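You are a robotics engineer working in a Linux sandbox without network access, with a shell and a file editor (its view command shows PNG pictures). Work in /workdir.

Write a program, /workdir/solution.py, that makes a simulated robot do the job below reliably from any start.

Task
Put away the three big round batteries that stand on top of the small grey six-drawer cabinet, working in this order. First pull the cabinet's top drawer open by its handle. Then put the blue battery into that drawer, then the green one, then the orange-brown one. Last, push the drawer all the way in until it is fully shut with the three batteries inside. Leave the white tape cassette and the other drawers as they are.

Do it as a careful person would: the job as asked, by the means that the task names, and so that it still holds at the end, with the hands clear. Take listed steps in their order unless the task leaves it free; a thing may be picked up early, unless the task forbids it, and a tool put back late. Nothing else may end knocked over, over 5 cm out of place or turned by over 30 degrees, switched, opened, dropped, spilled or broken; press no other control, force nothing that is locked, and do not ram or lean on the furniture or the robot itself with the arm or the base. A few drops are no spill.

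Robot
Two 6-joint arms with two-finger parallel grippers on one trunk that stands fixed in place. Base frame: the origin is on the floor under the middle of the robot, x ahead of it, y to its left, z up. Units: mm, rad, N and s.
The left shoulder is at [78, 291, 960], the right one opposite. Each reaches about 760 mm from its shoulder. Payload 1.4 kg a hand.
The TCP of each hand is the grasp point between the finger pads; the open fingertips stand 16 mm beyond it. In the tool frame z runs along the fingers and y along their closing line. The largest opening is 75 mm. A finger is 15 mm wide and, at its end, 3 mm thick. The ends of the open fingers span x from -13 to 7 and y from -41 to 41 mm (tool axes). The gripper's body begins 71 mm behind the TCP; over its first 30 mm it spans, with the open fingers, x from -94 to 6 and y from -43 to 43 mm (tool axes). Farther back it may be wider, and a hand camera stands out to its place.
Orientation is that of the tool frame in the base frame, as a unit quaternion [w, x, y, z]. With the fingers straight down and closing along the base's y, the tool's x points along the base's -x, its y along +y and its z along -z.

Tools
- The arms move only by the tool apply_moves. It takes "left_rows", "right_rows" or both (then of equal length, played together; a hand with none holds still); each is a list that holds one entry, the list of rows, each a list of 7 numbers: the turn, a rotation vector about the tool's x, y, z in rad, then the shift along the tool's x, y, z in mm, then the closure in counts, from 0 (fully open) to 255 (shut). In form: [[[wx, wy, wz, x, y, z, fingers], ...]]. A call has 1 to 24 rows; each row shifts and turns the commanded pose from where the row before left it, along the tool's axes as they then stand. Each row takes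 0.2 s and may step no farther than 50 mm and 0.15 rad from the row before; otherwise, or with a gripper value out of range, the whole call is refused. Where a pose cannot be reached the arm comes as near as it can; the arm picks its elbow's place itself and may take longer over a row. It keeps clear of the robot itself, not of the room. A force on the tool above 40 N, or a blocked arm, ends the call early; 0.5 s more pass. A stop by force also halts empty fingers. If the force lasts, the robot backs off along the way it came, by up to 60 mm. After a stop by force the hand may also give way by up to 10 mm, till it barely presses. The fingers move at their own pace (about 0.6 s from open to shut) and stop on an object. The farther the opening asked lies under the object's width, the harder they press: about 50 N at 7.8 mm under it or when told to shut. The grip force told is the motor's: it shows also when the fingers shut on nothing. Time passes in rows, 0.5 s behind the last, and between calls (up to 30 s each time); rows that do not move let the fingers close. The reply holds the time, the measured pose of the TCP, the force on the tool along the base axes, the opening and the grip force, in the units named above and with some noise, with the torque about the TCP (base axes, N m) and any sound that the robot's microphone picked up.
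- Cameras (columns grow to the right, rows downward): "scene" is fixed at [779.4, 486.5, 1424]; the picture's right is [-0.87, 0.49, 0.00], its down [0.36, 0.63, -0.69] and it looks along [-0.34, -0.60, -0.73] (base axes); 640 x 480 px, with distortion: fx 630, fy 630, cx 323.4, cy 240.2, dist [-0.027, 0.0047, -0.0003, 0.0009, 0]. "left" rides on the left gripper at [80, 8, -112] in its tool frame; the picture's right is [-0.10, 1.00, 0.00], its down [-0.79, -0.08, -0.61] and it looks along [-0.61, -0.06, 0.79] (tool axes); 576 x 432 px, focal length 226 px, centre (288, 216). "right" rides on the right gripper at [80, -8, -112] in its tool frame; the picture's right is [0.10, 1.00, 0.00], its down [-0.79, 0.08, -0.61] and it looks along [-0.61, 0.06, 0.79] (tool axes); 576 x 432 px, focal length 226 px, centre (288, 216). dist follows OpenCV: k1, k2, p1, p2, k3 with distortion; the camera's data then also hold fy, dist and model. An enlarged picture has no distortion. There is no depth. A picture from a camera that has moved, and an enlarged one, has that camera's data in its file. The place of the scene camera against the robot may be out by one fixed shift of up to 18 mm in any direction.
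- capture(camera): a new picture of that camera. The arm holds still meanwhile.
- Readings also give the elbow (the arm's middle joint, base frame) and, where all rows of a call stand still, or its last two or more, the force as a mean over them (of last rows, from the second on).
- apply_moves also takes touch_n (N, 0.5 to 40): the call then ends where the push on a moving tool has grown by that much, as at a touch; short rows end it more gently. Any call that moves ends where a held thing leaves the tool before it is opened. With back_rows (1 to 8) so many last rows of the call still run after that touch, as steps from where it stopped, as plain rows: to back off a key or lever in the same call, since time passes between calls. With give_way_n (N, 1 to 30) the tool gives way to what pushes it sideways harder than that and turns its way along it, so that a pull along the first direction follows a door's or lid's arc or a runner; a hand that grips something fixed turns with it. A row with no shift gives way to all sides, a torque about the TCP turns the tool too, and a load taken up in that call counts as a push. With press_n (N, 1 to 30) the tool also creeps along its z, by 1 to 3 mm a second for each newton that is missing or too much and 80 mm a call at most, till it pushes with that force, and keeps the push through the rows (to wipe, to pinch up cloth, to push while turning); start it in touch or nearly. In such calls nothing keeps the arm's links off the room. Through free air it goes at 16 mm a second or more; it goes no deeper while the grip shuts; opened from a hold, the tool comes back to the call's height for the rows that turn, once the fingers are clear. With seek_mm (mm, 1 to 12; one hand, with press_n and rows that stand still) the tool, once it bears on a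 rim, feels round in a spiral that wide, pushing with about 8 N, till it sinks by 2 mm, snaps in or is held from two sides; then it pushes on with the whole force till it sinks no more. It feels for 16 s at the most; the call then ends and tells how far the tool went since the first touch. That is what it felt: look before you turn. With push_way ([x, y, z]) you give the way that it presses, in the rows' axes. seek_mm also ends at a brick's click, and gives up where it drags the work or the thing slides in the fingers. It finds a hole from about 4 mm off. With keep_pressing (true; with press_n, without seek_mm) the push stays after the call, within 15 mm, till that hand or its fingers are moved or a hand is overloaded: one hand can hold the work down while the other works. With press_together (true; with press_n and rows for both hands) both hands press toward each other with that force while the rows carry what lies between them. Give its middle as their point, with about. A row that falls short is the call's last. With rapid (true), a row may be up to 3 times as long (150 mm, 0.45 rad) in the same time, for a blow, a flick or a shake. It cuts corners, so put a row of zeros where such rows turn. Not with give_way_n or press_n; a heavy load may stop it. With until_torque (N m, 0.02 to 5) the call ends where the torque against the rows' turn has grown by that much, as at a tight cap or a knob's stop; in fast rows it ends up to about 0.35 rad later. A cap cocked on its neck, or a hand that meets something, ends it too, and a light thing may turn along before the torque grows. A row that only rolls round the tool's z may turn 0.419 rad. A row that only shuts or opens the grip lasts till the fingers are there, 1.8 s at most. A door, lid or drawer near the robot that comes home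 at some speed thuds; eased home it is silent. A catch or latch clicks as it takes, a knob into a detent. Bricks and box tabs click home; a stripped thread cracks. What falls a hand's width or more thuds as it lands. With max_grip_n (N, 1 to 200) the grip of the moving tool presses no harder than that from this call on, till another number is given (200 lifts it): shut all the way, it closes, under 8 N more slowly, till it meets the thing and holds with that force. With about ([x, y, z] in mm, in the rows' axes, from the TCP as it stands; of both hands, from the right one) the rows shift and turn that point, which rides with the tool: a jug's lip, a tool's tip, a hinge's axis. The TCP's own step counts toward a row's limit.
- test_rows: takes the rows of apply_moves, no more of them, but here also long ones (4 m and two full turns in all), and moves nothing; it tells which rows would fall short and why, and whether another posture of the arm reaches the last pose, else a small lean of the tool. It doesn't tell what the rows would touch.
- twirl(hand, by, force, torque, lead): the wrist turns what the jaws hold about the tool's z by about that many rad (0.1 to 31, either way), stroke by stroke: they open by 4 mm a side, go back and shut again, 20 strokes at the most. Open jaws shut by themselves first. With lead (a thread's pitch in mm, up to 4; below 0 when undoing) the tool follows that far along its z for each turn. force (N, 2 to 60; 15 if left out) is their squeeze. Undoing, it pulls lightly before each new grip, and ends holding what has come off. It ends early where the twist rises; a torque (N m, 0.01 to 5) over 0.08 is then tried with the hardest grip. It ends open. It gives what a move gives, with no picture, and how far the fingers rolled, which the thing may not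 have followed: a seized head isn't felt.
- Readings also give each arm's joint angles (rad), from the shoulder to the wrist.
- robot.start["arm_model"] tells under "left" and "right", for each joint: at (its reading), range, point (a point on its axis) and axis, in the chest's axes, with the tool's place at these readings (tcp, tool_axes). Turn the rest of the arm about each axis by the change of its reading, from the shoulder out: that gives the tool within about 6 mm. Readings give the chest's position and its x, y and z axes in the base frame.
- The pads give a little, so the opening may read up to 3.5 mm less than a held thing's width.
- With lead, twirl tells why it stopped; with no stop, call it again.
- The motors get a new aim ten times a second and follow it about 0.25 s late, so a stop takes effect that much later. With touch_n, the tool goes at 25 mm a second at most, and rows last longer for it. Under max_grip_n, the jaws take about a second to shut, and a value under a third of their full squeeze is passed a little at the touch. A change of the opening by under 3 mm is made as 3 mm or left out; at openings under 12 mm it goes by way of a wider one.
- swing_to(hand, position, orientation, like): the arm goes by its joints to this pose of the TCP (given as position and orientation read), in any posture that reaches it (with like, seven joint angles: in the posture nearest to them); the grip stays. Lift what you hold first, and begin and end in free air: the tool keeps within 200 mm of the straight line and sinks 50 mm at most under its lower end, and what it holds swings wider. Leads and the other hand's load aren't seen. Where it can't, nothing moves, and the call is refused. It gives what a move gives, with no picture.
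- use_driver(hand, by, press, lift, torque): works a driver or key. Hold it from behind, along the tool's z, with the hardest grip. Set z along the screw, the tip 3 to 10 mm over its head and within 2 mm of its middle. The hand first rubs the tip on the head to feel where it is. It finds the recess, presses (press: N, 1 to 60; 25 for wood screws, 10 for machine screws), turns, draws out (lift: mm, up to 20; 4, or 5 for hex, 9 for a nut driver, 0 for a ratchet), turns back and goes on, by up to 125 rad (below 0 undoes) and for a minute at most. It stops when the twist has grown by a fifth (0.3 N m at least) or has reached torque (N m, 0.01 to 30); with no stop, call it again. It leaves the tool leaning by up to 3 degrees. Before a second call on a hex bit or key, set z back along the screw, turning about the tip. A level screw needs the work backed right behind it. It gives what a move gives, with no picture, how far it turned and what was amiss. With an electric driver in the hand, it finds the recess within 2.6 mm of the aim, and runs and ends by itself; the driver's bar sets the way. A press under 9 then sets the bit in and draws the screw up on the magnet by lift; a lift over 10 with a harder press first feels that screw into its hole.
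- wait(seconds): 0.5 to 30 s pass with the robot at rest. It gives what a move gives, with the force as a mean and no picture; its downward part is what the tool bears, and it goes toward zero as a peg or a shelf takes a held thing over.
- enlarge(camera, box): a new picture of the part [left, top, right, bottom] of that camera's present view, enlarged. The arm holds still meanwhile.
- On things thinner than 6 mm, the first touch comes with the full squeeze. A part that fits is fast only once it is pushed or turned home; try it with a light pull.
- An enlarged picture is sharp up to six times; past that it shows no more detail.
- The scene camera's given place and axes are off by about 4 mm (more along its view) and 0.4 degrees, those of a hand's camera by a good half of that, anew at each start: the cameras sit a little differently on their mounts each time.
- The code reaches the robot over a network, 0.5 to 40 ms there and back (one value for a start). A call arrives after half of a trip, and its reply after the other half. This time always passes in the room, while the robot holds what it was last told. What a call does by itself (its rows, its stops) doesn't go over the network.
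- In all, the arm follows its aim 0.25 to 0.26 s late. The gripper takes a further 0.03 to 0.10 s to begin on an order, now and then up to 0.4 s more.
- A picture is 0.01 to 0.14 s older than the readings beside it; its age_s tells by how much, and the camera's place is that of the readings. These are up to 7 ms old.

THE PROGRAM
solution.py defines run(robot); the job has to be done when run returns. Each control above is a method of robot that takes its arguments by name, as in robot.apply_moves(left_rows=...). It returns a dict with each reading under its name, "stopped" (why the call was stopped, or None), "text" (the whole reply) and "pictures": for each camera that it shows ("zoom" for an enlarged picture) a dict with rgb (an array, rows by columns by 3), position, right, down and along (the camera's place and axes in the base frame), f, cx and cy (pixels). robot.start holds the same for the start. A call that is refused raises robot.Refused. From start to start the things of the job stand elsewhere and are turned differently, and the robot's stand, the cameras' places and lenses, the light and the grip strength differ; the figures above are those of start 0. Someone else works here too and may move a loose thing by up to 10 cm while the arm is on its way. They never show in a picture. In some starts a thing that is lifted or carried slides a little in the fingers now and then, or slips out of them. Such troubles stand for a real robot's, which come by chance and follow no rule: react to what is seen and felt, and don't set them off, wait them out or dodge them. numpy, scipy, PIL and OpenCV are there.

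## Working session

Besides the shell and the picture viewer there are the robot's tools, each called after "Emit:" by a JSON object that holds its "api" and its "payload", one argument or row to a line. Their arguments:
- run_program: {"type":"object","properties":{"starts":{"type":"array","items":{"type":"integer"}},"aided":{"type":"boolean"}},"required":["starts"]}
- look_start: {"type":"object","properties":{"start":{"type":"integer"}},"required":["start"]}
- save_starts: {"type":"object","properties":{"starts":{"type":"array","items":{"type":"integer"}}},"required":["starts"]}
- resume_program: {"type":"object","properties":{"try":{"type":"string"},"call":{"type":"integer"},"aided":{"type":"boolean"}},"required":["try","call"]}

Start 0 reads:
time: 0.0
left_position: [379.7, 108.0, 871.9]
left_orientation: [0.003, 0.003, 1.0, 0.003]
left_ft_force: [-0.6, 0.4, 0.5]
left_torque: [-0.02, -0.03, 0.04]
left_width: 75.0
left_finger_force: 0.1
left_joint angles: [0.489, 0.592, 0.0, 1.487, 1.061, 1.578, 0.483]
left_elbow: [208.1, 220.9, 1178.9]
right_position: [372.5, -219.6, 891.6]
right_orientation: [0.001, 0.0, 1.0, 0.004]
right_ft_force: [0.0, -0.4, 0.2]
right_torque: [0.01, 0.01, 0.0]
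right_width: 75.0
right_finger_force: 0.0
right_joint angles: [0.218, 0.4, 0.0, 1.698, 1.042, 1.564, 0.218]
right_elbow: [179.7, -273.0, 1202.9]
chest position: [0.1, -0.0, 960.1]
chest axes: [[1.0, 0.0, 0.0], [0.0, 1.0, 0.0], [0.0, 0.0, 1.0]]
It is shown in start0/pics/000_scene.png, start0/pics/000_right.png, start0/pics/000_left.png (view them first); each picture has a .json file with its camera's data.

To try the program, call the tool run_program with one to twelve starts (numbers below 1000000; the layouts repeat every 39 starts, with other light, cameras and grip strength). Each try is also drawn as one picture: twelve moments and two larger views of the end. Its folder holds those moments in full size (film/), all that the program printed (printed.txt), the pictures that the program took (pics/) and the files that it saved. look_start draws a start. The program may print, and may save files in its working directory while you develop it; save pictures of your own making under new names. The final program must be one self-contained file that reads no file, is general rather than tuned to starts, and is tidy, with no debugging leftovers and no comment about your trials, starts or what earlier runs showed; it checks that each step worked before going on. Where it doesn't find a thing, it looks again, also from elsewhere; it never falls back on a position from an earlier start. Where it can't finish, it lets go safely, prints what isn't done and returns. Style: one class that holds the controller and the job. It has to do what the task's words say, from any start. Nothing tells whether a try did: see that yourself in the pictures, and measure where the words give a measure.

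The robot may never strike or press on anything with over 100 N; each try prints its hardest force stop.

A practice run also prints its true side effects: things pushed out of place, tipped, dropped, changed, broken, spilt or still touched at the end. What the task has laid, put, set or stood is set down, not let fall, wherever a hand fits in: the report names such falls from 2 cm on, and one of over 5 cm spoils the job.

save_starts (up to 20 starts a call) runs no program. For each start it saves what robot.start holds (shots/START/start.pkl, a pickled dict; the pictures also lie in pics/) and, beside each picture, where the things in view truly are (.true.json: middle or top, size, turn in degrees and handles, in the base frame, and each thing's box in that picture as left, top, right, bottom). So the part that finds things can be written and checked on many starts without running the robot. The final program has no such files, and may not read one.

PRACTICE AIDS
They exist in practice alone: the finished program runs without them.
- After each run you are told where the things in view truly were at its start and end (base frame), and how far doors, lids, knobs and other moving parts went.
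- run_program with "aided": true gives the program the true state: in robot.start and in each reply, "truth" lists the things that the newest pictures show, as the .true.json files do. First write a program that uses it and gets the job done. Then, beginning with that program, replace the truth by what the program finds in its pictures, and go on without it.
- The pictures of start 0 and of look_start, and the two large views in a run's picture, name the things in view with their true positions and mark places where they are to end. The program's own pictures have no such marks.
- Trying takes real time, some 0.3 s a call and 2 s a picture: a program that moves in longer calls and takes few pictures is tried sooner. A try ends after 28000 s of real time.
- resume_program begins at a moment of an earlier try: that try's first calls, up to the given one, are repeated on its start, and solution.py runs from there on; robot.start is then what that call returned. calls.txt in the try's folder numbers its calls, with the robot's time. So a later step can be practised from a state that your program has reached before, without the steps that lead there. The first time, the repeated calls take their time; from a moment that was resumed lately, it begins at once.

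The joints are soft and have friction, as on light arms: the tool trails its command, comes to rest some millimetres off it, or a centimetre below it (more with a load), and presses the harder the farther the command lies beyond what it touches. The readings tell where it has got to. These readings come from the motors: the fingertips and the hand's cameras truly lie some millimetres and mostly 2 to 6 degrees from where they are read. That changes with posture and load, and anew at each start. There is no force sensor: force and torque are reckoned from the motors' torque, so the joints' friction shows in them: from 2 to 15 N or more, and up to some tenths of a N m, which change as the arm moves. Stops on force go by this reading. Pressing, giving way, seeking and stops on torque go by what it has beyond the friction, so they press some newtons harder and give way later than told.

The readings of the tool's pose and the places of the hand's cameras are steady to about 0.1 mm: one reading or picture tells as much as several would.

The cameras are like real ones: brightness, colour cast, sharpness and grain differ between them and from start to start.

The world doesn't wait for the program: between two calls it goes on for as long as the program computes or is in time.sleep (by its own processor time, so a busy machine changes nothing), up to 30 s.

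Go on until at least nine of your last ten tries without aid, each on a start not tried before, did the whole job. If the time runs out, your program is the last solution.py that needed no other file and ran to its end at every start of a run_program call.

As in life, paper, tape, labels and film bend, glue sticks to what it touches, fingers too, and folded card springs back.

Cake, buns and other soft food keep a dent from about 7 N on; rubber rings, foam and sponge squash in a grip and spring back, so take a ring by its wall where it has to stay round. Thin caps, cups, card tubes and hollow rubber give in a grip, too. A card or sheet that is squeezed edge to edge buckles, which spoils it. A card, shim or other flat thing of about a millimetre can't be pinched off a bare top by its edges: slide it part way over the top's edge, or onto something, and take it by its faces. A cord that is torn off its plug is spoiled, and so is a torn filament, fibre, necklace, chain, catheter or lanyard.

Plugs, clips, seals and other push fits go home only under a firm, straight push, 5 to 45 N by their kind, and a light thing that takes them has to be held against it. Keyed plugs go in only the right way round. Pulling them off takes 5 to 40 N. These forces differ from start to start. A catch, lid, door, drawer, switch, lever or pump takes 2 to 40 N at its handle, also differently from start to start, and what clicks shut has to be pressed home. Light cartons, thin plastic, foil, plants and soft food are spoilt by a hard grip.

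```bash
cd /workdir; ls -laR . | head -50; cat start0/pics/*.json; nproc; python3 -c "import cv2, numpy, scipy; print(cv2.__version__, numpy.__version__, scipy.__version__)"; python3 --version; pip list 2>/dev/null
```

```text
.:
total 16
drwxr-xr-x  4 agent agent 4096 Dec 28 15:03 .
drwxr-xr-x 22 root  root  4096 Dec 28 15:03 ..
drwxr-xr-x  2 agent agent 4096 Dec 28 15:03 pics
drwxr-xr-x  3 agent agent 4096 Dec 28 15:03 start0

./pics:
total 8
drwxr-xr-x 2 agent agent 4096 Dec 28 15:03 .
drwxr-xr-x 4 agent agent 4096 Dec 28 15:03 ..

./start0:
total 12
drwxr-xr-x 3 agent agent 4096 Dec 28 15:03 .
drwxr-xr-x 4 agent agent 4096 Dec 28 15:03 ..
drwxr-xr-x 2 agent agent 4096 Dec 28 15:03 pics

./start0/pics:
total 996
drwxr-xr-x 2 agent agent   4096 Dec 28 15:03 .
drwxr-xr-x 3 agent agent   4096 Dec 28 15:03 ..
-rw-r--r-- 1 agent agent    196 Jan  1  1970 000_left.json
-rw-r--r-- 1 agent agent 284426 Jan  1  1970 000_left.png
-rw-r--r-- 1 agent agent    197 Jan  1  1970 000_right.json
-rw-r--r-- 1 agent agent 290108 Jan  1  1970 000_right.png
-rw-r--r-- 1 agent agent    274 Jan  1  1970 000_scene.json
-rw-r--r-- 1 agent agent 417985 Jan  1  1970 000_scene.png
{"position": [298.8, 115.6, 983.7], "right": [0.1028, 0.9947, 0.0037], "down": [0.7829, -0.0833, 0.6166], "along": [0.6136, -0.0605, -0.7873], "f": 226.1, "cx": 288.0, "cy": 216.0, "age_s": 0.042}{"position": [293.3, -228.4, 1003.6], "right": [-0.0965, 0.9953, 0.0066], "down": [0.7865, 0.0722, 0.6135], "along": [0.6101, 0.0644, -0.7898], "f": 226.1, "cx": 288.0, "cy": 216.0, "age_s": 0.037}{"position": [779.4, 486.5, 1424.0], "right": [-0.8724, 0.4888, 0.0], "down": [0.3555, 0.6345, -0.6863], "along": [-0.3354, -0.5987, -0.7273], "f": 630.0, "cx": 323.4, "cy": 240.2, "fy": 630.0, "dist": [-0.027, 0.0047, -0.0003, 0.0009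, 0], "model": "radial", "age_s": 0.064}2
4.12.0 2.3.5 1.16.1
Python 3.13.15
```

View /workdir/start0/pics/000_scene.png

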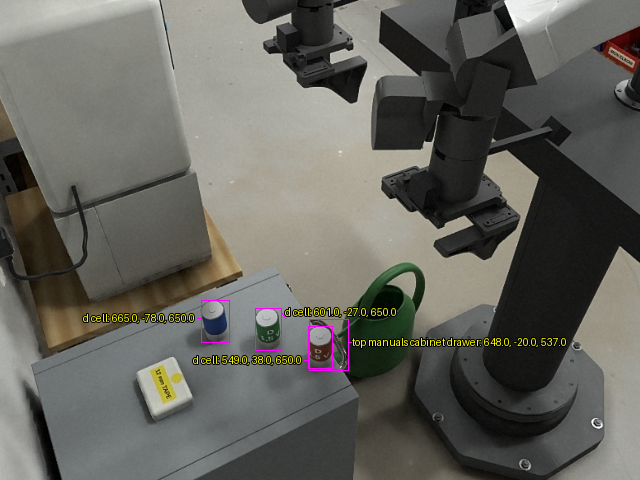

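View /workdir/start0/pics/000_right.png

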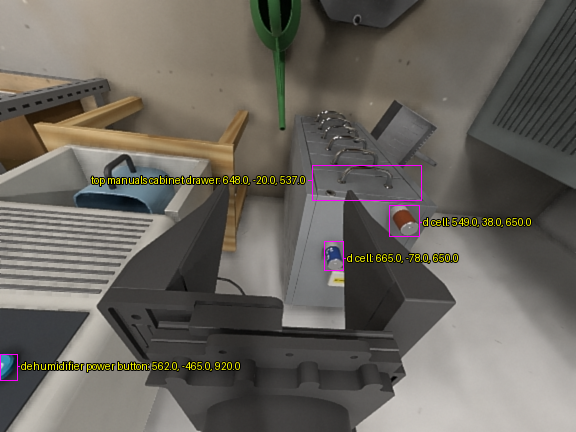

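View /workdir/start0/pics/000_left.png

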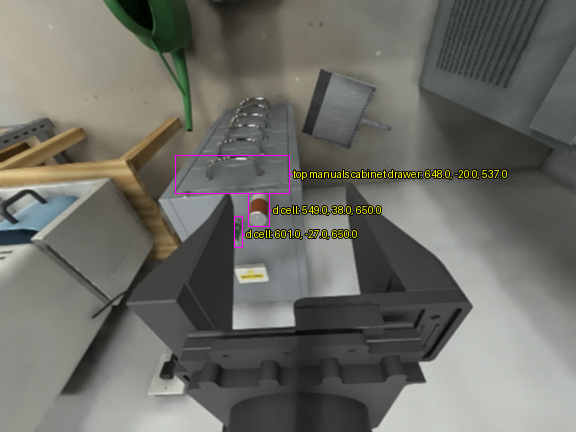

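Emit:
{"api": "save_starts", "payload": {
  "starts": [0,1,2,3,4,5,6,7,8,9,10,11,12,13,14,15,16,17,18,19]
}}

```text
shots/0: start.pkl, pics/000_scene.true.json, pics/000_right.true.json, pics/000_left.true.json
shots/1: start.pkl, pics/000_scene.true.json, pics/000_right.true.json, pics/000_left.true.json
shots/2: start.pkl, pics/000_scene.true.json, pics/000_right.true.json, pics/000_left.true.json
shots/3: start.pkl, pics/000_scene.true.json, pics/000_right.true.json, pics/000_left.true.json
shots/4: start.pkl, pics/000_scene.true.json, pics/000_right.true.json, pics/000_left.true.json
shots/5: start.pkl, pics/000_scene.true.json, pics/000_right.true.json, pics/000_left.true.json
shots/6: start.pkl, pics/000_scene.true.json, pics/000_right.true.json, pics/000_left.true.json
shots/7: start.pkl, pics/000_scene.true.json, pics/000_right.true.json, pics/000_left.true.json
shots/8: start.pkl, pics/000_scene.true.json, pics/000_right.true.json, pics/000_left.true.json
shots/9: start.pkl, pics/000_scene.true.json, pics/000_right.true.json, pics/000_left.true.json
shots/10: start.pkl, pics/000_scene.true.json, pics/000_right.true.json, pics/000_left.true.json
shots/11: start.pkl, pics/000_scene.true.json, pics/000_right.true.json, pics/000_left.true.json
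shots/12: start.pkl, pics/000_scene.true.json, pics/000_right.true.json, pics/000_left.true.json
shots/13: start.pkl, pics/000_scene.true.json, pics/000_right.true.json, pics/000_left.true.json
shots/14: start.pkl, pics/000_scene.true.json, pics/000_right.true.json, pics/000_left.true.json
shots/15: start.pkl, pics/000_scene.true.json, pics/000_right.true.json, pics/000_left.true.json
shots/16: start.pkl, pics/000_scene.true.json, pics/000_right.true.json, pics/000_left.true.json
shots/17: start.pkl, pics/000_scene.true.json, pics/000_right.true.json, pics/000_left.true.json
shots/18: start.pkl, pics/000_scene.true.json, pics/000_right.true.json, pics/000_left.true.json
shots/19: start.pkl, pics/000_scene.true.json, pics/000_right.true.json, pics/000_left.true.json
```

```bash
cd /workdir; ls shots/0 shots/0/pics; for f in shots/0/pics/*.true.json; do echo $f; cat $f; echo; done; python3 -c "
import pickle
d=pickle.load(open('shots/0/start.pkl','rb'))
for k,v in d.items():
    if k=='pictures':
        for c,p in v.items(): print(c,{a:(b.shape if a=='rgb' else b) for a,b in p.items()})
    else: print(k,repr(v))
"
```

```text
shots/0:
pics
start.pkl

shots/0/pics:
000_left.json
000_left.png
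000_left.true.json
000_right.json
000_right.png
000_right.true.json
000_scene.json
000_scene.png
000_scene.true.json
shots/0/pics/000_left.true.json
{"time_s": 0.0, "things": [{"name": "top manuals cabinet drawer", "centre": [648.0, -20.0, 537.0], "handles": [[490.0, -20.0, 552.0]], "moves": "slides", "axis": [-1.0, 0.0, 0.0], "now": 0.0, "shut_open": [0.0, 315.0], "box": [175, 155, 289, 193]}, {"name": "d cell", "centre": [665.0, -78.0, 650.0], "size": [33.0, 33.0, 60.0], "yaw": -15.0, "tilt": 0, "foot_top_z": [620.0, 680.0]}, {"name": "d cell", "centre": [601.0, -27.0, 650.0], "size": [33.0, 33.0, 60.0], "yaw": 171.0, "tilt": 0, "foot_top_z": [620.0, 680.0], "box": [234, 216, 242, 247]}, {"name": "d cell", "centre": [549.0, 38.0, 650.0], "size": [33.0, 33.0, 60.0], "yaw": 143.0, "tilt": 0, "foot_top_z": [620.0, 680.0], "box": [248, 193, 269, 226]}, {"name": "dehumidifier power button", "centre": [562.0, -465.0, 920.0], "handles": [[558.0, -465.0, 920.0]], "moves": "slides", "axis": [1.0, 0.0, 0.0], "now": -0.0, "shut_open": [0.0, 4.0]}]}
shots/0/pics/000_right.true.json
{"time_s": 0.0, "things": [{"name": "top manuals cabinet drawer", "centre": [648.0, -20.0, 537.0], "handles": [[490.0, -20.0, 552.0]], "moves": "slides", "axis": [-1.0, 0.0, 0.0], "now": 0.0, "shut_open": [0.0, 315.0], "box": [312, 165, 421, 200]}, {"name": "d cell", "centre": [665.0, -78.0, 650.0], "size": [33.0, 33.0, 60.0], "yaw": -15.0, "tilt": 0, "foot_top_z": [620.0, 680.0], "box": [324, 241, 343, 270]}, {"name": "d cell", "centre": [601.0, -27.0, 650.0], "size": [33.0, 33.0, 60.0], "yaw": 171.0, "tilt": 0, "foot_top_z": [620.0, 680.0]}, {"name": "d cell", "centre": [549.0, 38.0, 650.0], "size": [33.0, 33.0, 60.0], "yaw": 143.0, "tilt": 0, "foot_top_z": [620.0, 680.0], "box": [389, 205, 419, 236]},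 {"name": "dehumidifier power button", "centre": [562.0, -465.0, 920.0], "handles": [[558.0, -465.0, 920.0]], "moves": "slides", "axis": [1.0, 0.0, 0.0], "now": -0.0, "shut_open": [0.0, 4.0], "box": [0, 354, 17, 380]}]}
shots/0/pics/000_scene.true.json
{"time_s": 0.0, "things": [{"name": "top manuals cabinet drawer", "centre": [648.0, -20.0, 537.0], "handles": [[490.0, -20.0, 552.0]], "moves": "slides", "axis": [-1.0, 0.0, 0.0], "now": 0.0, "shut_open": [0.0, 315.0], "box": [309, 319, 348, 370]}, {"name": "d cell", "centre": [665.0, -78.0, 650.0], "size": [33.0, 33.0, 60.0], "yaw": -15.0, "tilt": 0, "foot_top_z": [620.0, 680.0], "box": [201, 300, 229, 342]}, {"name": "d cell", "centre": [601.0, -27.0, 650.0], "size": [33.0, 33.0, 60.0], "yaw": 171.0, "tilt": 0, "foot_top_z": [620.0, 680.0], "box": [255, 308, 281, 350]}, {"name": "d cell", "centre": [549.0, 38.0, 650.0], "size": [33.0, 33.0, 60.0], "yaw": 143.0, "tilt": 0, "foot_top_z": [620.0, 680.0], "box": [308, 326, 332, 368]}, {"name": "dehumidifier power button", "centre": [562.0, -465.0, 920.0], "handles": [[558.0, -465.0, 920.0]], "moves": "slides", "axis": [1.0, 0.0, 0.0], "now": -0.0, "shut_open": [0.0, 4.0]}]}
stopped None
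text 'time: 0.0\nleft_position: [379.7, 108.0, 871.9]\nleft_orientation: [0.003, 0.003, 1.0, 0.003]\nleft_ft_force: [-0.6, 0.4, 0.5]\nleft_torque: [-0.02, -0.03, 0.04]\nleft_width: 75.0\nleft_finger_force: 0.1\nleft_joint angles: [0.489, 0.592, 0.0, 1.487, 1.061, 1.578, 0.483]\nleft_elbow: [208.1, 220.9, 1178.9]\nright_position: [372.5, -219.6, 891.6]\nright_orientation: [0.001, 0.0, 1.0, 0.004]\nright_ft_force: [0.0, -0.4, 0.2]\nright_torque: [0.01, 0.01, 0.0]\nright_width: 75.0\nright_finger_force: 0.0\nright_joint angles: [0.218, 0.4, 0.0, 1.698, 1.042, 1.564, 0.218]\nright_elbow: [179.7, -273.0, 1202.9]\nchest position: [0.1, -0.0, 960.1]\nchest axes: [[1.0, 0.0, 0.0], [0.0, 1.0, 0.0], [0.0, 0.0, 1.0]]'
time 0.0
left_position [379.7, 108.0, 871.9]
left_orientation [0.003, 0.003, 1.0, 0.003]
left_ft_force [-0.6, 0.4, 0.5]
left_torque [-0.02, -0.03, 0.04]
left_width 75.0
left_finger_force 0.1
left_joint angles [0.489, 0.592, 0.0, 1.487, 1.061, 1.578, 0.483]
left_elbow [208.1, 220.9, 1178.9]
right_position [372.5, -219.6, 891.6]
right_orientation [0.001, 0.0, 1.0, 0.004]
right_ft_force [0.0, -0.4, 0.2]
right_torque [0.01, 0.01, 0.0]
right_width 75.0
right_finger_force 0.0
right_joint angles [0.218, 0.4, 0.0, 1.698, 1.042, 1.564, 0.218]
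right_elbow [179.7, -273.0, 1202.9]
chest position [0.1, -0.0, 960.1]
chest axes [[1.0, 0.0, 0.0], [0.0, 1.0, 0.0], [0.0, 0.0, 1.0]]
scene {'position': array([ 779.4,  486.5, 1424. ]), 'right': array([-0.8724,  0.4888,  0.    ]), 'down': array([ 0.3555,  0.6345, -0.6863]), 'along': array([-0.3354, -0.5987, -0.7273]), 'f': 630.0, 'cx': 323.4, 'cy': 240.2, 'fy': 630.0, 'dist': array([-0.027 ,  0.0047, -0.0003,  0.0009,  0.    ]), 'model': 'radial', 'age_s': 0.064, 'rgb': (480, 640, 3)}
right {'position': array([ 293.3, -228.4, 1003.6]), 'right': array([-0.0965,  0.9953,  0.0066]), 'down': array([0.7865, 0.0722, 0.6135]), 'along': array([ 0.6101,  0.0644, -0.7898]), 'f': 226.1, 'cx': 288.0, 'cy': 216.0, 'age_s': 0.037, 'rgb': (432, 576, 3)}
left {'position': array([298.8, 115.6, 983.7]), 'right': array([0.1028, 0.9947, 0.0037]), 'down': array([ 0.7829, -0.0833,  0.6166]), 'along': array([ 0.6136, -0.0605, -0.7873]), 'f': 226.1, 'cx': 288.0, 'cy': 216.0, 'age_s': 0.042, 'rgb': (432, 576, 3)}
arm_model {'left': {'at': [0.48904, 0.59167, 0.0, 1.4865, 1.06046, 1.57743, 0.48415], 'range': [[-2.58309, 3.01942], [-1.53589, 2.05949], [0.0, 0.0], [0.03491, 3.05433], [-1.53589, 1.53589], [0.03491, 3.10669], [-2.05949, 2.05949]], 'point': [[60.0, 300.0, -40.9], [77.6, 290.6, 0.0], [77.6, 290.6, 0.0], [207.6, 221.4, 219.1], [422.4, 107.1, 152.5], [457.5, 88.4, 78.6], [422.8, 107.2, 43.2]], 'axis': [[0.0, 0.0, -1.0], [0.4699, 0.8827, 0.0], [0.0, 0.0, 0.0], [0.4699, 0.8827, 0.0], [0.4699, 0.8827, 0.0], [0.8827, -0.4699, 0.0029], [-0.0057, -0.0045, 1.0]], 'slides': [False, False, False, False, False, False, False], 'tcp': [379.5, 108.0, -88.1], 'tool_axes': [[-1.0, 0.005, -0.0057], [0.005, 1.0, 0.0045], [0.0057, 0.0045, -1.0]]}, 'right': {'at': [0.21782, 0.39968, 0.0, 1.69751, 1.04161, 1.56294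, 0.21852], 'range': [[-2.58309, 3.01942], [-1.53589, 2.05949], [0.0, 0.0], [0.03491, 3.05433], [-1.53589, 1.53589], [0.03491, 3.10669], [-2.05949, 2.05949]], 'point': [[60.0, -300.0, -40.9], [79.5, -295.7, 0.0], [79.5, -295.7, 0.0], [179.8, -273.4, 243.2], [416.1, -221.1, 172.0], [454.9, -212.6, 98.1], [416.3, -220.8, 62.7]], 'axis': [[0.0, 0.0, 1.0], [-0.2162, 0.9764, 0.0], [0.0, 0.0, 0.0], [-0.2162, 0.9764, 0.0], [-0.2162, 0.9764, 0.0], [-0.9764, -0.2162, -0.0027], [0.001, 0.0082, -1.0]], 'slides': [False, False, False, False, False, False, False], 'tcp': [372.5, -219.7, -68.4], 'tool_axes': [[-1.0, 0.0006, -0.001], [0.0005, 1.0, 0.0082], [0.001, 0.0082, -1.0]]}}
```

Emit:
{"api": "save_starts", "payload": {
  "starts": [20,21,22,23,24,25,26,27,28,29,30,31,32,33,34,35,36,37,38]
}}

```text
shots/20: start.pkl, pics/000_scene.true.json, pics/000_right.true.json, pics/000_left.true.json
shots/21: start.pkl, pics/000_scene.true.json, pics/000_right.true.json, pics/000_left.true.json
shots/22: start.pkl, pics/000_scene.true.json, pics/000_right.true.json, pics/000_left.true.json
shots/23: start.pkl, pics/000_scene.true.json, pics/000_right.true.json, pics/000_left.true.json
shots/24: start.pkl, pics/000_scene.true.json, pics/000_right.true.json, pics/000_left.true.json
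shots/25: start.pkl, pics/000_scene.true.json, pics/000_right.true.json, pics/000_left.true.json
shots/26: start.pkl, pics/000_scene.true.json, pics/000_right.true.json, pics/000_left.true.json
shots/27: start.pkl, pics/000_scene.true.json, pics/000_right.true.json, pics/000_left.true.json
shots/28: start.pkl, pics/000_scene.true.json, pics/000_right.true.json, pics/000_left.true.json
shots/29: start.pkl, pics/000_scene.true.json, pics/000_right.true.json, pics/000_left.true.json
shots/30: start.pkl, pics/000_scene.true.json, pics/000_right.true.json, pics/000_left.true.json
shots/31: start.pkl, pics/000_scene.true.json, pics/000_right.true.json, pics/000_left.true.json
shots/32: start.pkl, pics/000_scene.true.json, pics/000_right.true.json, pics/000_left.true.json
shots/33: start.pkl, pics/000_scene.true.json, pics/000_right.true.json, pics/000_left.true.json
shots/34: start.pkl, pics/000_scene.true.json, pics/000_right.true.json, pics/000_left.true.json
shots/35: start.pkl, pics/000_scene.true.json, pics/000_right.true.json, pics/000_left.true.json
shots/36: start.pkl, pics/000_scene.true.json, pics/000_right.true.json, pics/000_left.true.json
shots/37: start.pkl, pics/000_scene.true.json, pics/000_right.true.json, pics/000_left.true.json
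shots/38: start.pkl, pics/000_scene.true.json, pics/000_right.true.json, pics/000_left.true.json
```

```bash
cd /workdir; cat > summ.py <<'E'
import pickle,json,glob,sys,numpy as np
for s in sorted(int(p.split('/')[1]) for p in glob.glob('shots/*')):
    d=pickle.load(open(f'shots/{s}/start.pkl','rb'))
    t=json.load(open(f'shots/{s}/pics/000_scene.true.json'))['things']
    o=f'{s:3d} '
    for x in t:
        if 'drawer' in x['name']: o+=f"H{x['handles'][0]} ax{x['axis'][:2]} "
        elif 'cell' in x['name']: o+=f"c{[int(v) for v in x['centre']]} "
        else: o+=x['name'][:6]+str([int(v) for v in x['centre']])
    print(o)
    print('      L',d['left_position'],'R',d['right_position'],'cam',d['pictures']['scene']['position'],d['pictures']['scene']['f'],d['chest position'])
E
python3 summ.py
```

```text
  0 H[490.0, -20.0, 552.0] ax[-1.0, 0.0] c[665, -78, 650] c[601, -27, 650] c[549, 38, 650] dehumi[562, -465, 920]
      L [379.7, 108.0, 871.9] R [372.5, -219.6, 891.6] cam [ 779.4  486.5 1424. ] 630.0 [0.1, -0.0, 960.1]
  1 H[540.0, -70.0, 552.0] ax[-1.0, 0.0] c[789, -197, 650] c[621, -68, 650] c[632, 19, 650] dehumi[612, -515, 920]
      L [323.2, 85.9, 913.4] R [336.6, -204.3, 965.6] cam [ 144.8 -733.1 1288.6] 630.0 [-0.0, -0.1, 960.1]
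  2 H[467.0, 226.0, 552.0] ax[-0.71, -0.71] c[699, 334, 650] c[656, 535, 650] c[554, 392, 650] furnac[19, 582, 780]
      L [295.2, 343.1, 950.9] R [270.6, 28.2, 945.1] cam [ 465.1 -435.9 1403. ] 630.0 [0.0, -0.0, 960.1]
  3 H[590.0, -20.0, 552.0] ax[-1.0, 0.0] c[647, -50, 650] c[709, -135, 650] c[692, 32, 650] dehumi[662, -465, 920]furnac[525, 548, 780]
      L [366.5, 150.1, 864.5] R [343.9, -196.3, 881.6] cam [ 854.8 -534.4 1467.2] 630.0 [0.0, 0.1, 960.1]
  4 H[540.0, -70.0, 552.0] ax[-1.0, 0.0] c[686, -143, 650] c[688, -67, 650] c[595, -109, 650] dehumi[612, -515, 920]
      L [325.5, 78.5, 888.1] R [337.4, -203.9, 946.4] cam [  17.9 -707.4 1209.4] 630.0 [0.0, 0.0, 960.0]
  5 H[490.0, -20.0, 552.0] ax[-1.0, 0.0] c[558, -90, 650] c[625, -103, 650] c[580, 94, 650] 
      L [314.0, 114.2, 960.6] R [361.5, -158.4, 870.2] cam [ 664.  -573.6 1468.7] 630.0 [0.1, 0.1, 960.1]
  6 H[590.0, 30.0, 552.0] ax[-1.0, 0.0] c[656, -28, 650] c[727, -1, 650] c[675, 150, 650] dehumi[662, -415, 920]
      L [346.5, 192.7, 867.4] R [398.5, -186.5, 893.1] cam [ 468.5 -720.5 1321.3] 630.0 [0.1, -0.1, 960.0]
  7 H[490.0, -70.0, 552.0] ax[-1.0, 0.0] c[685, -49, 650] c[638, -165, 650] c[555, -43, 650] dehumi[562, -515, 920]
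      L [377.0, 121.4, 876.7] R [311.9, -238.2, 905.0] cam [ -38.7 -883.5 1593.8] 630.0 [0.1, -0.1, 960.0]
  8 H[540.0, 30.0, 552.0] ax[-1.0, 0.0] c[710, -65, 650] c[624, 32, 650] c[724, 58, 650] dehumi[612, -415, 920]
      L [355.0, 173.9, 857.8] R [368.5, -140.1, 936.5] cam [ 869.7  540.5 1422. ] 630.0 [-0.2, -0.2, 960.0]
  9 H[431.0, 332.0, 552.0] ax[-0.71, -0.71] c[573, 502, 650] c[532, 551, 650] c[489, 506, 650] new la[635, 581, 630]
      L [371.7, 390.1, 904.7] R [269.4, 46.2, 836.3] cam [ 583.  -385.4 1345.4] 630.0 [-0.1, -0.1, 959.9]
 10 H[540.0, 30.0, 552.0] ax[-1.0, 0.0] c[705, 6, 650] c[758, -67, 650] c[634, 66, 650] dehumi[612, -415, 920]
      L [314.7, 114.2, 946.9] R [372.6, -129.1, 867.7] cam [  98.2 -676.1 1237.1] 630.0 [0.3, 0.1, 960.0]
 11 H[490.0, -70.0, 552.0] ax[-1.0, 0.0] c[666, -43, 650] c[637, 41, 650] c[751, -75, 650] dehumi[562, -515, 920]
      L [370.7, 137.9, 937.6] R [343.6, -189.9, 947.3] cam [ 197.9 -560.  1479.7] 630.0 [-0.0, -0.1, 960.0]
 12 H[467.0, 226.0, 552.0] ax[-0.71, -0.71] c[663, 367, 650] c[606, 523, 650] c[555, 477, 650] 
      L [281.5, 341.7, 868.4] R [270.5, 37.5, 911.3] cam [ 728.5 -523.9 1193.8] 591.4 [0.1, -0.0, 959.9]
 13 H[490.0, -70.0, 552.0] ax[-1.0, 0.0] c[583, -67, 650] c[676, -18, 650] c[605, 37, 650] 
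      L [373.5, 128.7, 919.0] R [355.3, -172.5, 876.8] cam [ 531.  -632.5 1464.1] 630.0 [0.1, -0.0, 960.0]
 14 H[540.0, -20.0, 552.0] ax[-1.0, 0.0] c[656, 47, 650] c[685, -100, 650] c[612, -48, 650] dehumi[612, -465, 920]furnac[475, 548, 780]
      L [354.4, 174.6, 928.5] R [359.1, -163.6, 913.6] cam [  77.1 -662.8 1249.9] 630.0 [-0.1, -0.0, 960.1]
 15 H[431.0, 332.0, 552.0] ax[-0.71, -0.71] c[650, 426, 650] c[519, 539, 650] c[501, 400, 650] 
      L [315.5, 444.7, 940.4] R [269.6, 33.8, 908.0] cam [ 641.2 -343.2 1351.9] 630.0 [-0.0, 0.1, 960.2]
 16 H[490.0, -170.0, 552.0] ax[-1.0, 0.0] c[716, -147, 650] c[783, -166, 650] c[770, -97, 650] furnac[425, 398, 780]
      L [331.1, 37.0, 911.8] R [346.6, -240.5, 875.0] cam [ 267.1 -637.  1509.2] 630.0 [0.0, -0.0, 959.9]
 17 H[540.0, -20.0, 552.0] ax[-1.0, 0.0] c[609, -74, 650] c[732, -100, 650] c[624, 51, 650] dehumi[612, -465, 920]
      L [358.5, 169.0, 882.6] R [359.8, -161.7, 938.3] cam [ 142.7 -619.7 1344.6] 630.0 [-0.0, 0.1, 960.2]
 18 H[440.0, -120.0, 552.0] ax[-1.0, 0.0] c[592, -79, 650] c[707, 2, 650] c[563, 5, 650] dehumi[512, -565, 920]furnac[375, 448, 780]
      L [382.8, 101.2, 881.9] R [403.2, -253.4, 884.2] cam [ 243.7 -882.8 1205.9] 630.0 [-0.0, -0.1, 960.0]
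 19 H[540.0, -20.0, 552.0] ax[-1.0, 0.0] c[757, -75, 650] c[664, -126, 650] c[662, -45, 650] dehumi[612, -465, 920]
      L [316.6, 106.7, 950.4] R [342.0, -191.7, 953.7] cam [ 149.7 -717.8 1275.4] 630.0 [-0.1, 0.1, 960.0]
 20 H[490.0, -70.0, 552.0] ax[-1.0, 0.0] c[671, -103, 650] c[721, -44, 650] c[594, -40, 650] dehumi[562, -515, 920]
      L [269.4, 52.0, 947.7] R [350.7, -181.4, 886.8] cam [ 269.  -677.5 1423.3] 630.0 [-0.0, -0.0, 960.0]
 21 H[540.0, -20.0, 552.0] ax[-1.0, 0.0] c[647, -122, 650] c[655, -34, 650] c[727, 96, 650] dehumi[612, -465, 920]
      L [386.3, 170.6, 919.4] R [366.8, -144.1, 915.0] cam [ 772.6  608.2 1425.4] 630.0 [-0.0, 0.1, 960.1]
 22 H[490.0, -20.0, 552.0] ax[-1.0, 0.0] c[559, -60, 650] c[732, -142, 650] c[655, -39, 650] dehumi[562, -465, 920]furnac[425, 548, 780]
      L [371.9, 127.1, 880.7] R [349.5, -183.1, 966.1] cam [  77.1 -697.5 1275.3] 630.0 [-0.1, 0.0, 960.0]
 23 H[490.0, -20.0, 552.0] ax[-1.0, 0.0] c[705, -108, 650] c[629, -57, 650] c[721, 73, 650] dehumi[562, -465, 920]
      L [370.0, 139.8, 917.5] R [367.6, -142.3, 930.9] cam [ 773.1  742.  1221.6] 630.0 [-0.0, 0.0, 960.0]
 24 H[490.0, -20.0, 552.0] ax[-1.0, 0.0] c[549, -136, 650] c[616, -7, 650] c[554, -32, 650] dehumi[562, -465, 920]furnac[425, 548, 780]
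      L [378.2, 113.3, 875.5] R [351.3, -178.9, 957.0] cam [ 156.4 -621.  1403.3] 630.0 [-0.0, 0.0, 960.1]
 25 H[540.0, 30.0, 552.0] ax[-1.0, 0.0] c[674, 12, 650] c[705, 132, 650] c[639, 82, 650] dehumi[612, -415, 920]
      L [380.9, 243.1, 873.9] R [321.2, -87.9, 954.2] cam [ 294.3 -546.6 1425.9] 630.0 [-0.1, -0.1, 960.1]
 26 H[396.0, 226.0, 552.0] ax[-0.71, -0.71] c[633, 329, 650] c[713, 385, 650] c[489, 376, 650] 
      L [333.5, 369.9, 960.5] R [266.1, 53.1, 863.6] cam [ 867.  -351.1 1786.3] 630.0 [0.1, 0.1, 959.9]
 27 H[490.0, -70.0, 552.0] ax[-1.0, 0.0] c[601, -124, 650] c[746, -110, 650] c[558, 1, 650] 
      L [329.7, 59.1, 911.1] R [406.7, -229.3, 858.4] cam [ 785.4  625.9 1247. ] 630.0 [-0.0, 0.1, 960.1]
 28 H[490.0, -70.0, 552.0] ax[-1.0, 0.0] c[575, -186, 650] c[604, -21, 650] c[595, 51, 650] dehumi[562, -515, 920]
      L [316.0, 102.7, 935.9] R [346.3, -190.1, 909.1] cam [ 288.3 -867.4 1185.8] 630.0 [0.0, 0.0, 960.0]
 29 H[440.0, -120.0, 552.0] ax[-1.0, 0.0] c[623, -240, 650] c[737, -90, 650] c[675, -41, 650] dehumi[512, -565, 920]dehumi[781, -400, 684]
      L [269.4, 46.1, 953.8] R [400.2, -352.6, 879.7] cam [ 715.8  425.1 1403.1] 630.0 [-0.1, 0.1, 959.9]
 30 H[540.0, -20.0, 552.0] ax[-1.0, 0.0] c[728, -129, 650] c[723, 90, 650] c[719, 30, 650] dehumi[612, -465, 920]
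      L [397.3, 205.5, 874.4] R [352.2, -177.5, 912.9] cam [ 127.  -944.2 1524.8] 630.0 [-0.2, -0.2, 960.1]
 31 H[490.0, -70.0, 552.0] ax[-1.0, 0.0] c[660, -56, 650] c[705, -167, 650] c[690, 26, 650] dehumi[562, -515, 920]furnac[425, 498, 780]dehumi[831, -350, 684]
      L [312.5, 118.5, 950.1] R [432.8, -300.8, 877.3] cam [ 557.3  518.5 1438.8] 630.0 [-0.1, 0.0, 960.0]
 32 H[540.0, -70.0, 552.0] ax[-1.0, 0.0] c[604, -190, 650] c[707, -190, 650] c[605, -41, 650] dehumi[612, -515, 920]
      L [374.5, 118.8, 868.8] R [347.9, -186.9, 868.0] cam [ 463.  -829.4 1263.3] 630.0 [0.0, -0.1, 960.1]
 33 H[490.0, -70.0, 552.0] ax[-1.0, 0.0] c[611, -183, 650] c[586, -71, 650] c[677, 46, 650] dehumi[562, -515, 920]furnac[425, 498, 780]
      L [322.9, 89.6, 967.5] R [362.1, -248.8, 942.5] cam [  60.9 -772.  1221.5] 630.0 [-0.0, -0.1, 960.1]
 34 H[540.0, 30.0, 552.0] ax[-1.0, 0.0] c[593, -30, 650] c[683, -13, 650] c[605, 152, 650] dehumi[612, -415, 920]
      L [309.9, 126.4, 964.3] R [370.0, -136.5, 895.0] cam [ 183.5 -913.  1565.5] 630.0 [-0.1, -0.0, 960.0]
 35 H[540.0, 30.0, 552.0] ax[-1.0, 0.0] c[709, 8, 650] c[643, 154, 650] c[628, -29, 650] dehumi[612, -415, 920]
      L [341.4, 199.3, 960.8] R [369.1, -139.9, 877.3] cam [ 709.9  580.  1468.1] 630.0 [0.0, -0.1, 960.0]
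 36 H[540.0, -20.0, 552.0] ax[-1.0, 0.0] c[666, -110, 650] c[729, 14, 650] c[660, 63, 650] dehumi[612, -465, 920]furnac[475, 548, 780]
      L [360.1, 163.8, 938.7] R [339.6, -195.5, 962.2] cam [ -11.1 -645.4 1201.1] 630.0 [-0.2, 0.1, 960.0]
 37 H[490.0, -20.0, 552.0] ax[-1.0, 0.0] c[685, -123, 650] c[619, 31, 650] c[565, -51, 650] 
      L [407.5, 172.5, 896.0] R [363.8, -155.3, 870.6] cam [ 628.  -548.2 1482.9] 630.0 [-0.1, 0.0, 960.0]
 38 H[540.0, 30.0, 552.0] ax[-1.0, 0.0] c[643, -82, 650] c[745, -75, 650] c[614, 129, 650] dehumi[612, -415, 920]
      L [365.5, 150.0, 917.8] R [359.4, -162.1, 942.3] cam [  16.7 -656.  1192.9] 630.0 [-0.2, -0.0, 960.1]
```

```bash
cd /workdir; mkdir -p v; cat > mont.py <<'E'
import cv2,sys,numpy as np
def mont(files,out,cols=4,w=480,labels=None):
    ims=[]
    for i,f in enumerate(files):
        im=cv2.imread(f) if isinstance(f,str) else f
        im=cv2.resize(im,(w,w*3//4),interpolation=cv2.INTER_AREA)
        if labels: cv2.putText(im,str(labels[i]),(5,20),0,0.6,(0,255,255),2)
        ims.append(im)
    while len(ims)%cols: ims.append(np.zeros_like(ims[0]))
    cv2.imwrite(out,np.vstack([np.hstack(ims[i:i+cols]) for i in range(0,len(ims),cols)]))
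if __name__=='__main__':
    cam=sys.argv[1]; ss=[int(a) for a in sys.argv[3:]]
    mont([f'shots/{s}/pics/000_{cam}.png' for s in ss],sys.argv[2],labels=ss)
E
python3 mont.py scene v/m1.jpg 1 2 3 4 5 6 7 8 9 10 11 12; python3 mont.py scene v/m2.jpg 13 15 16 18 20 23 26 27 28 29 30 31
```

```text
(no output)
```

View /workdir/v/m1.jpg

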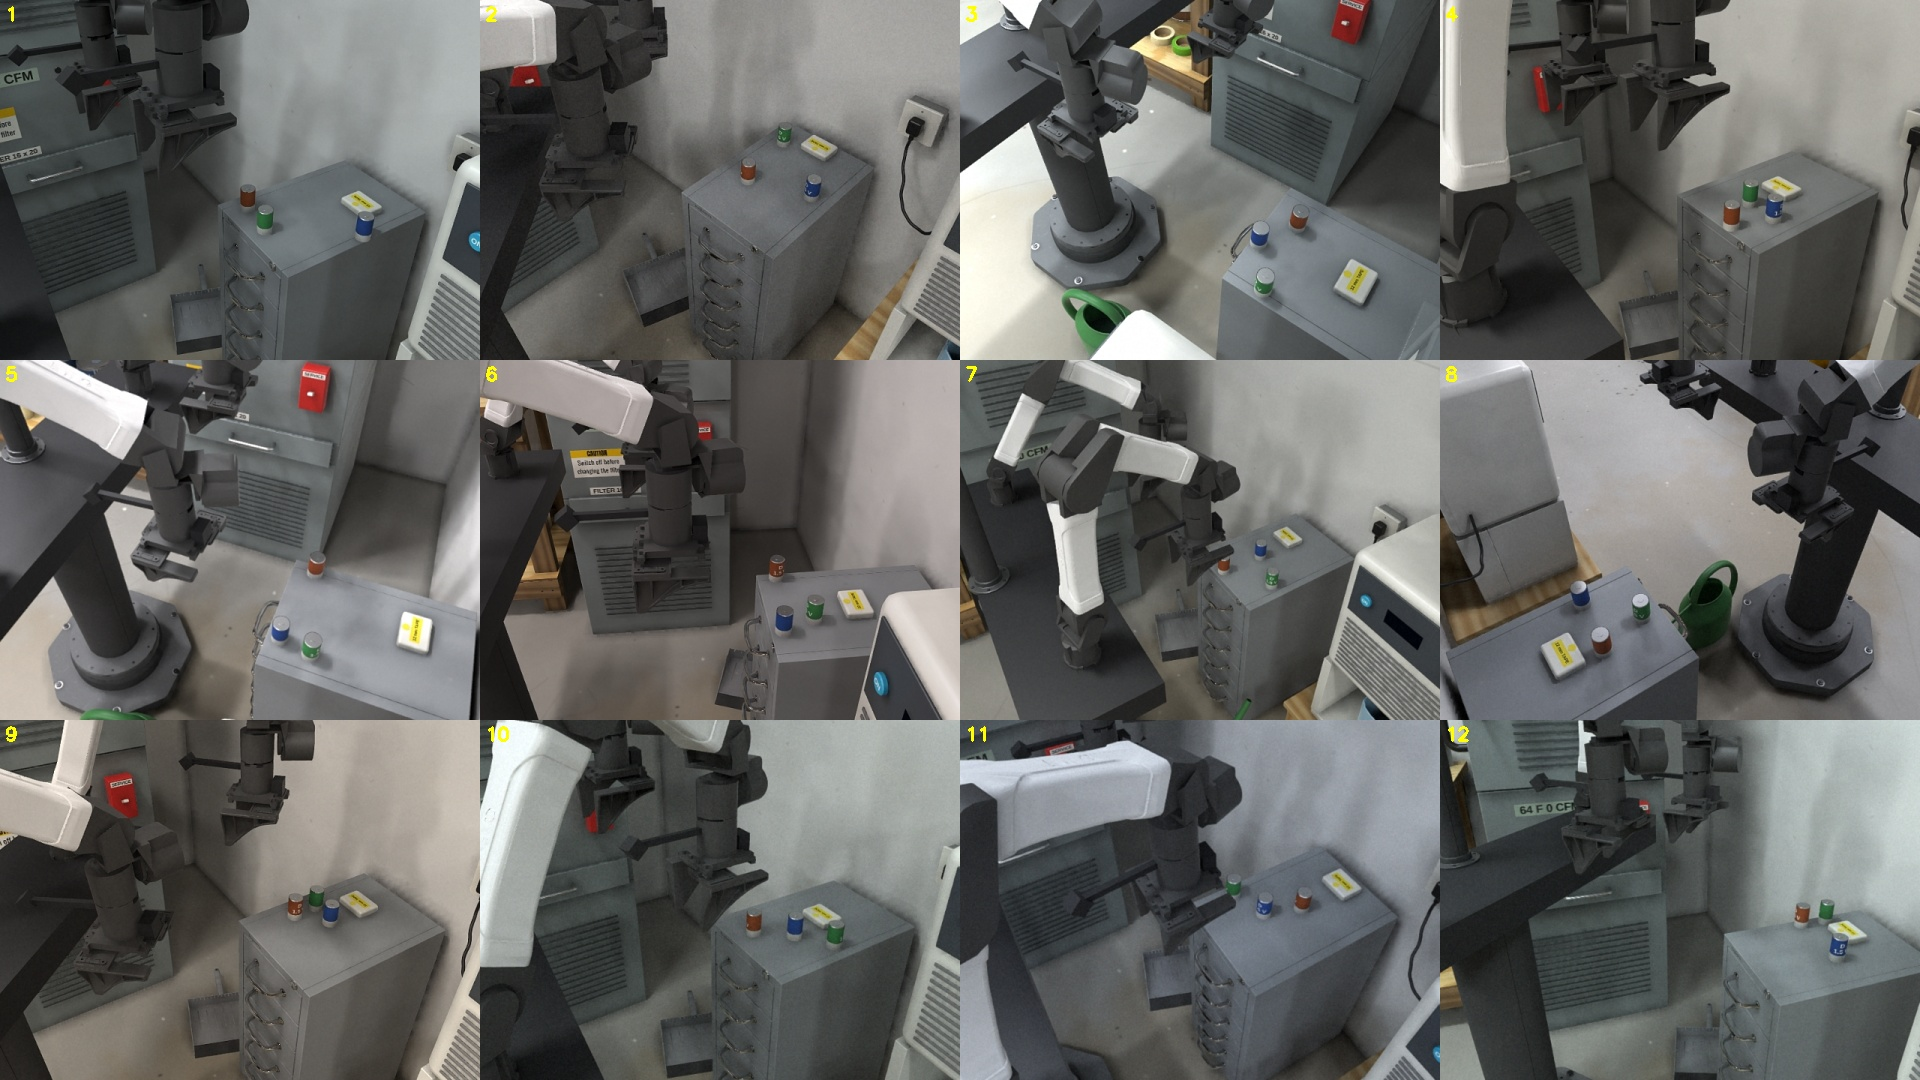

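View /workdir/v/m2.jpg

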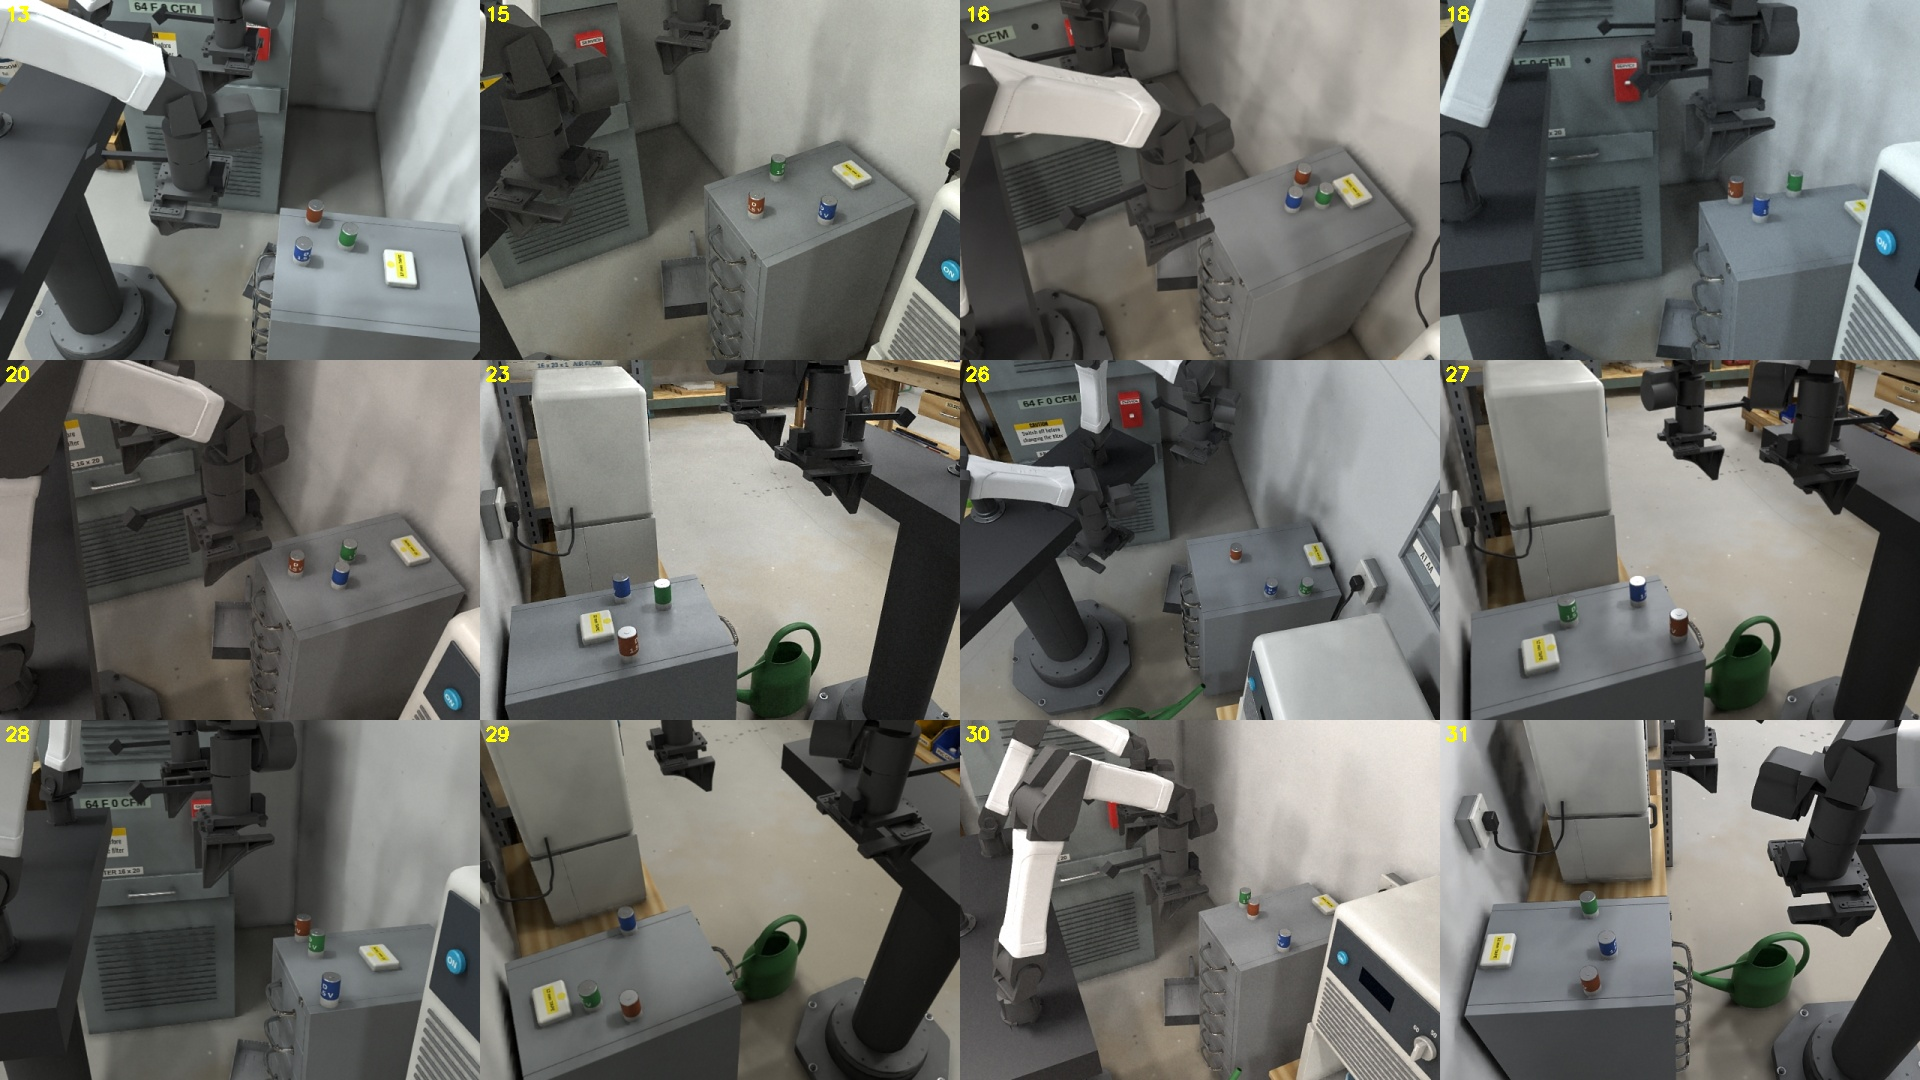

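```bash
cd /workdir; python3 - <<'E'
from mont import mont
ss=[1,2,9,16,18,26]
mont([f'shots/{s}/pics/000_{c}.png' for s in ss for c in ('left','right')],'v/m1.jpg',labels=[f'{s}{c}' for s in ss for c in 'LR'])
E
```

```text
(no output)
```

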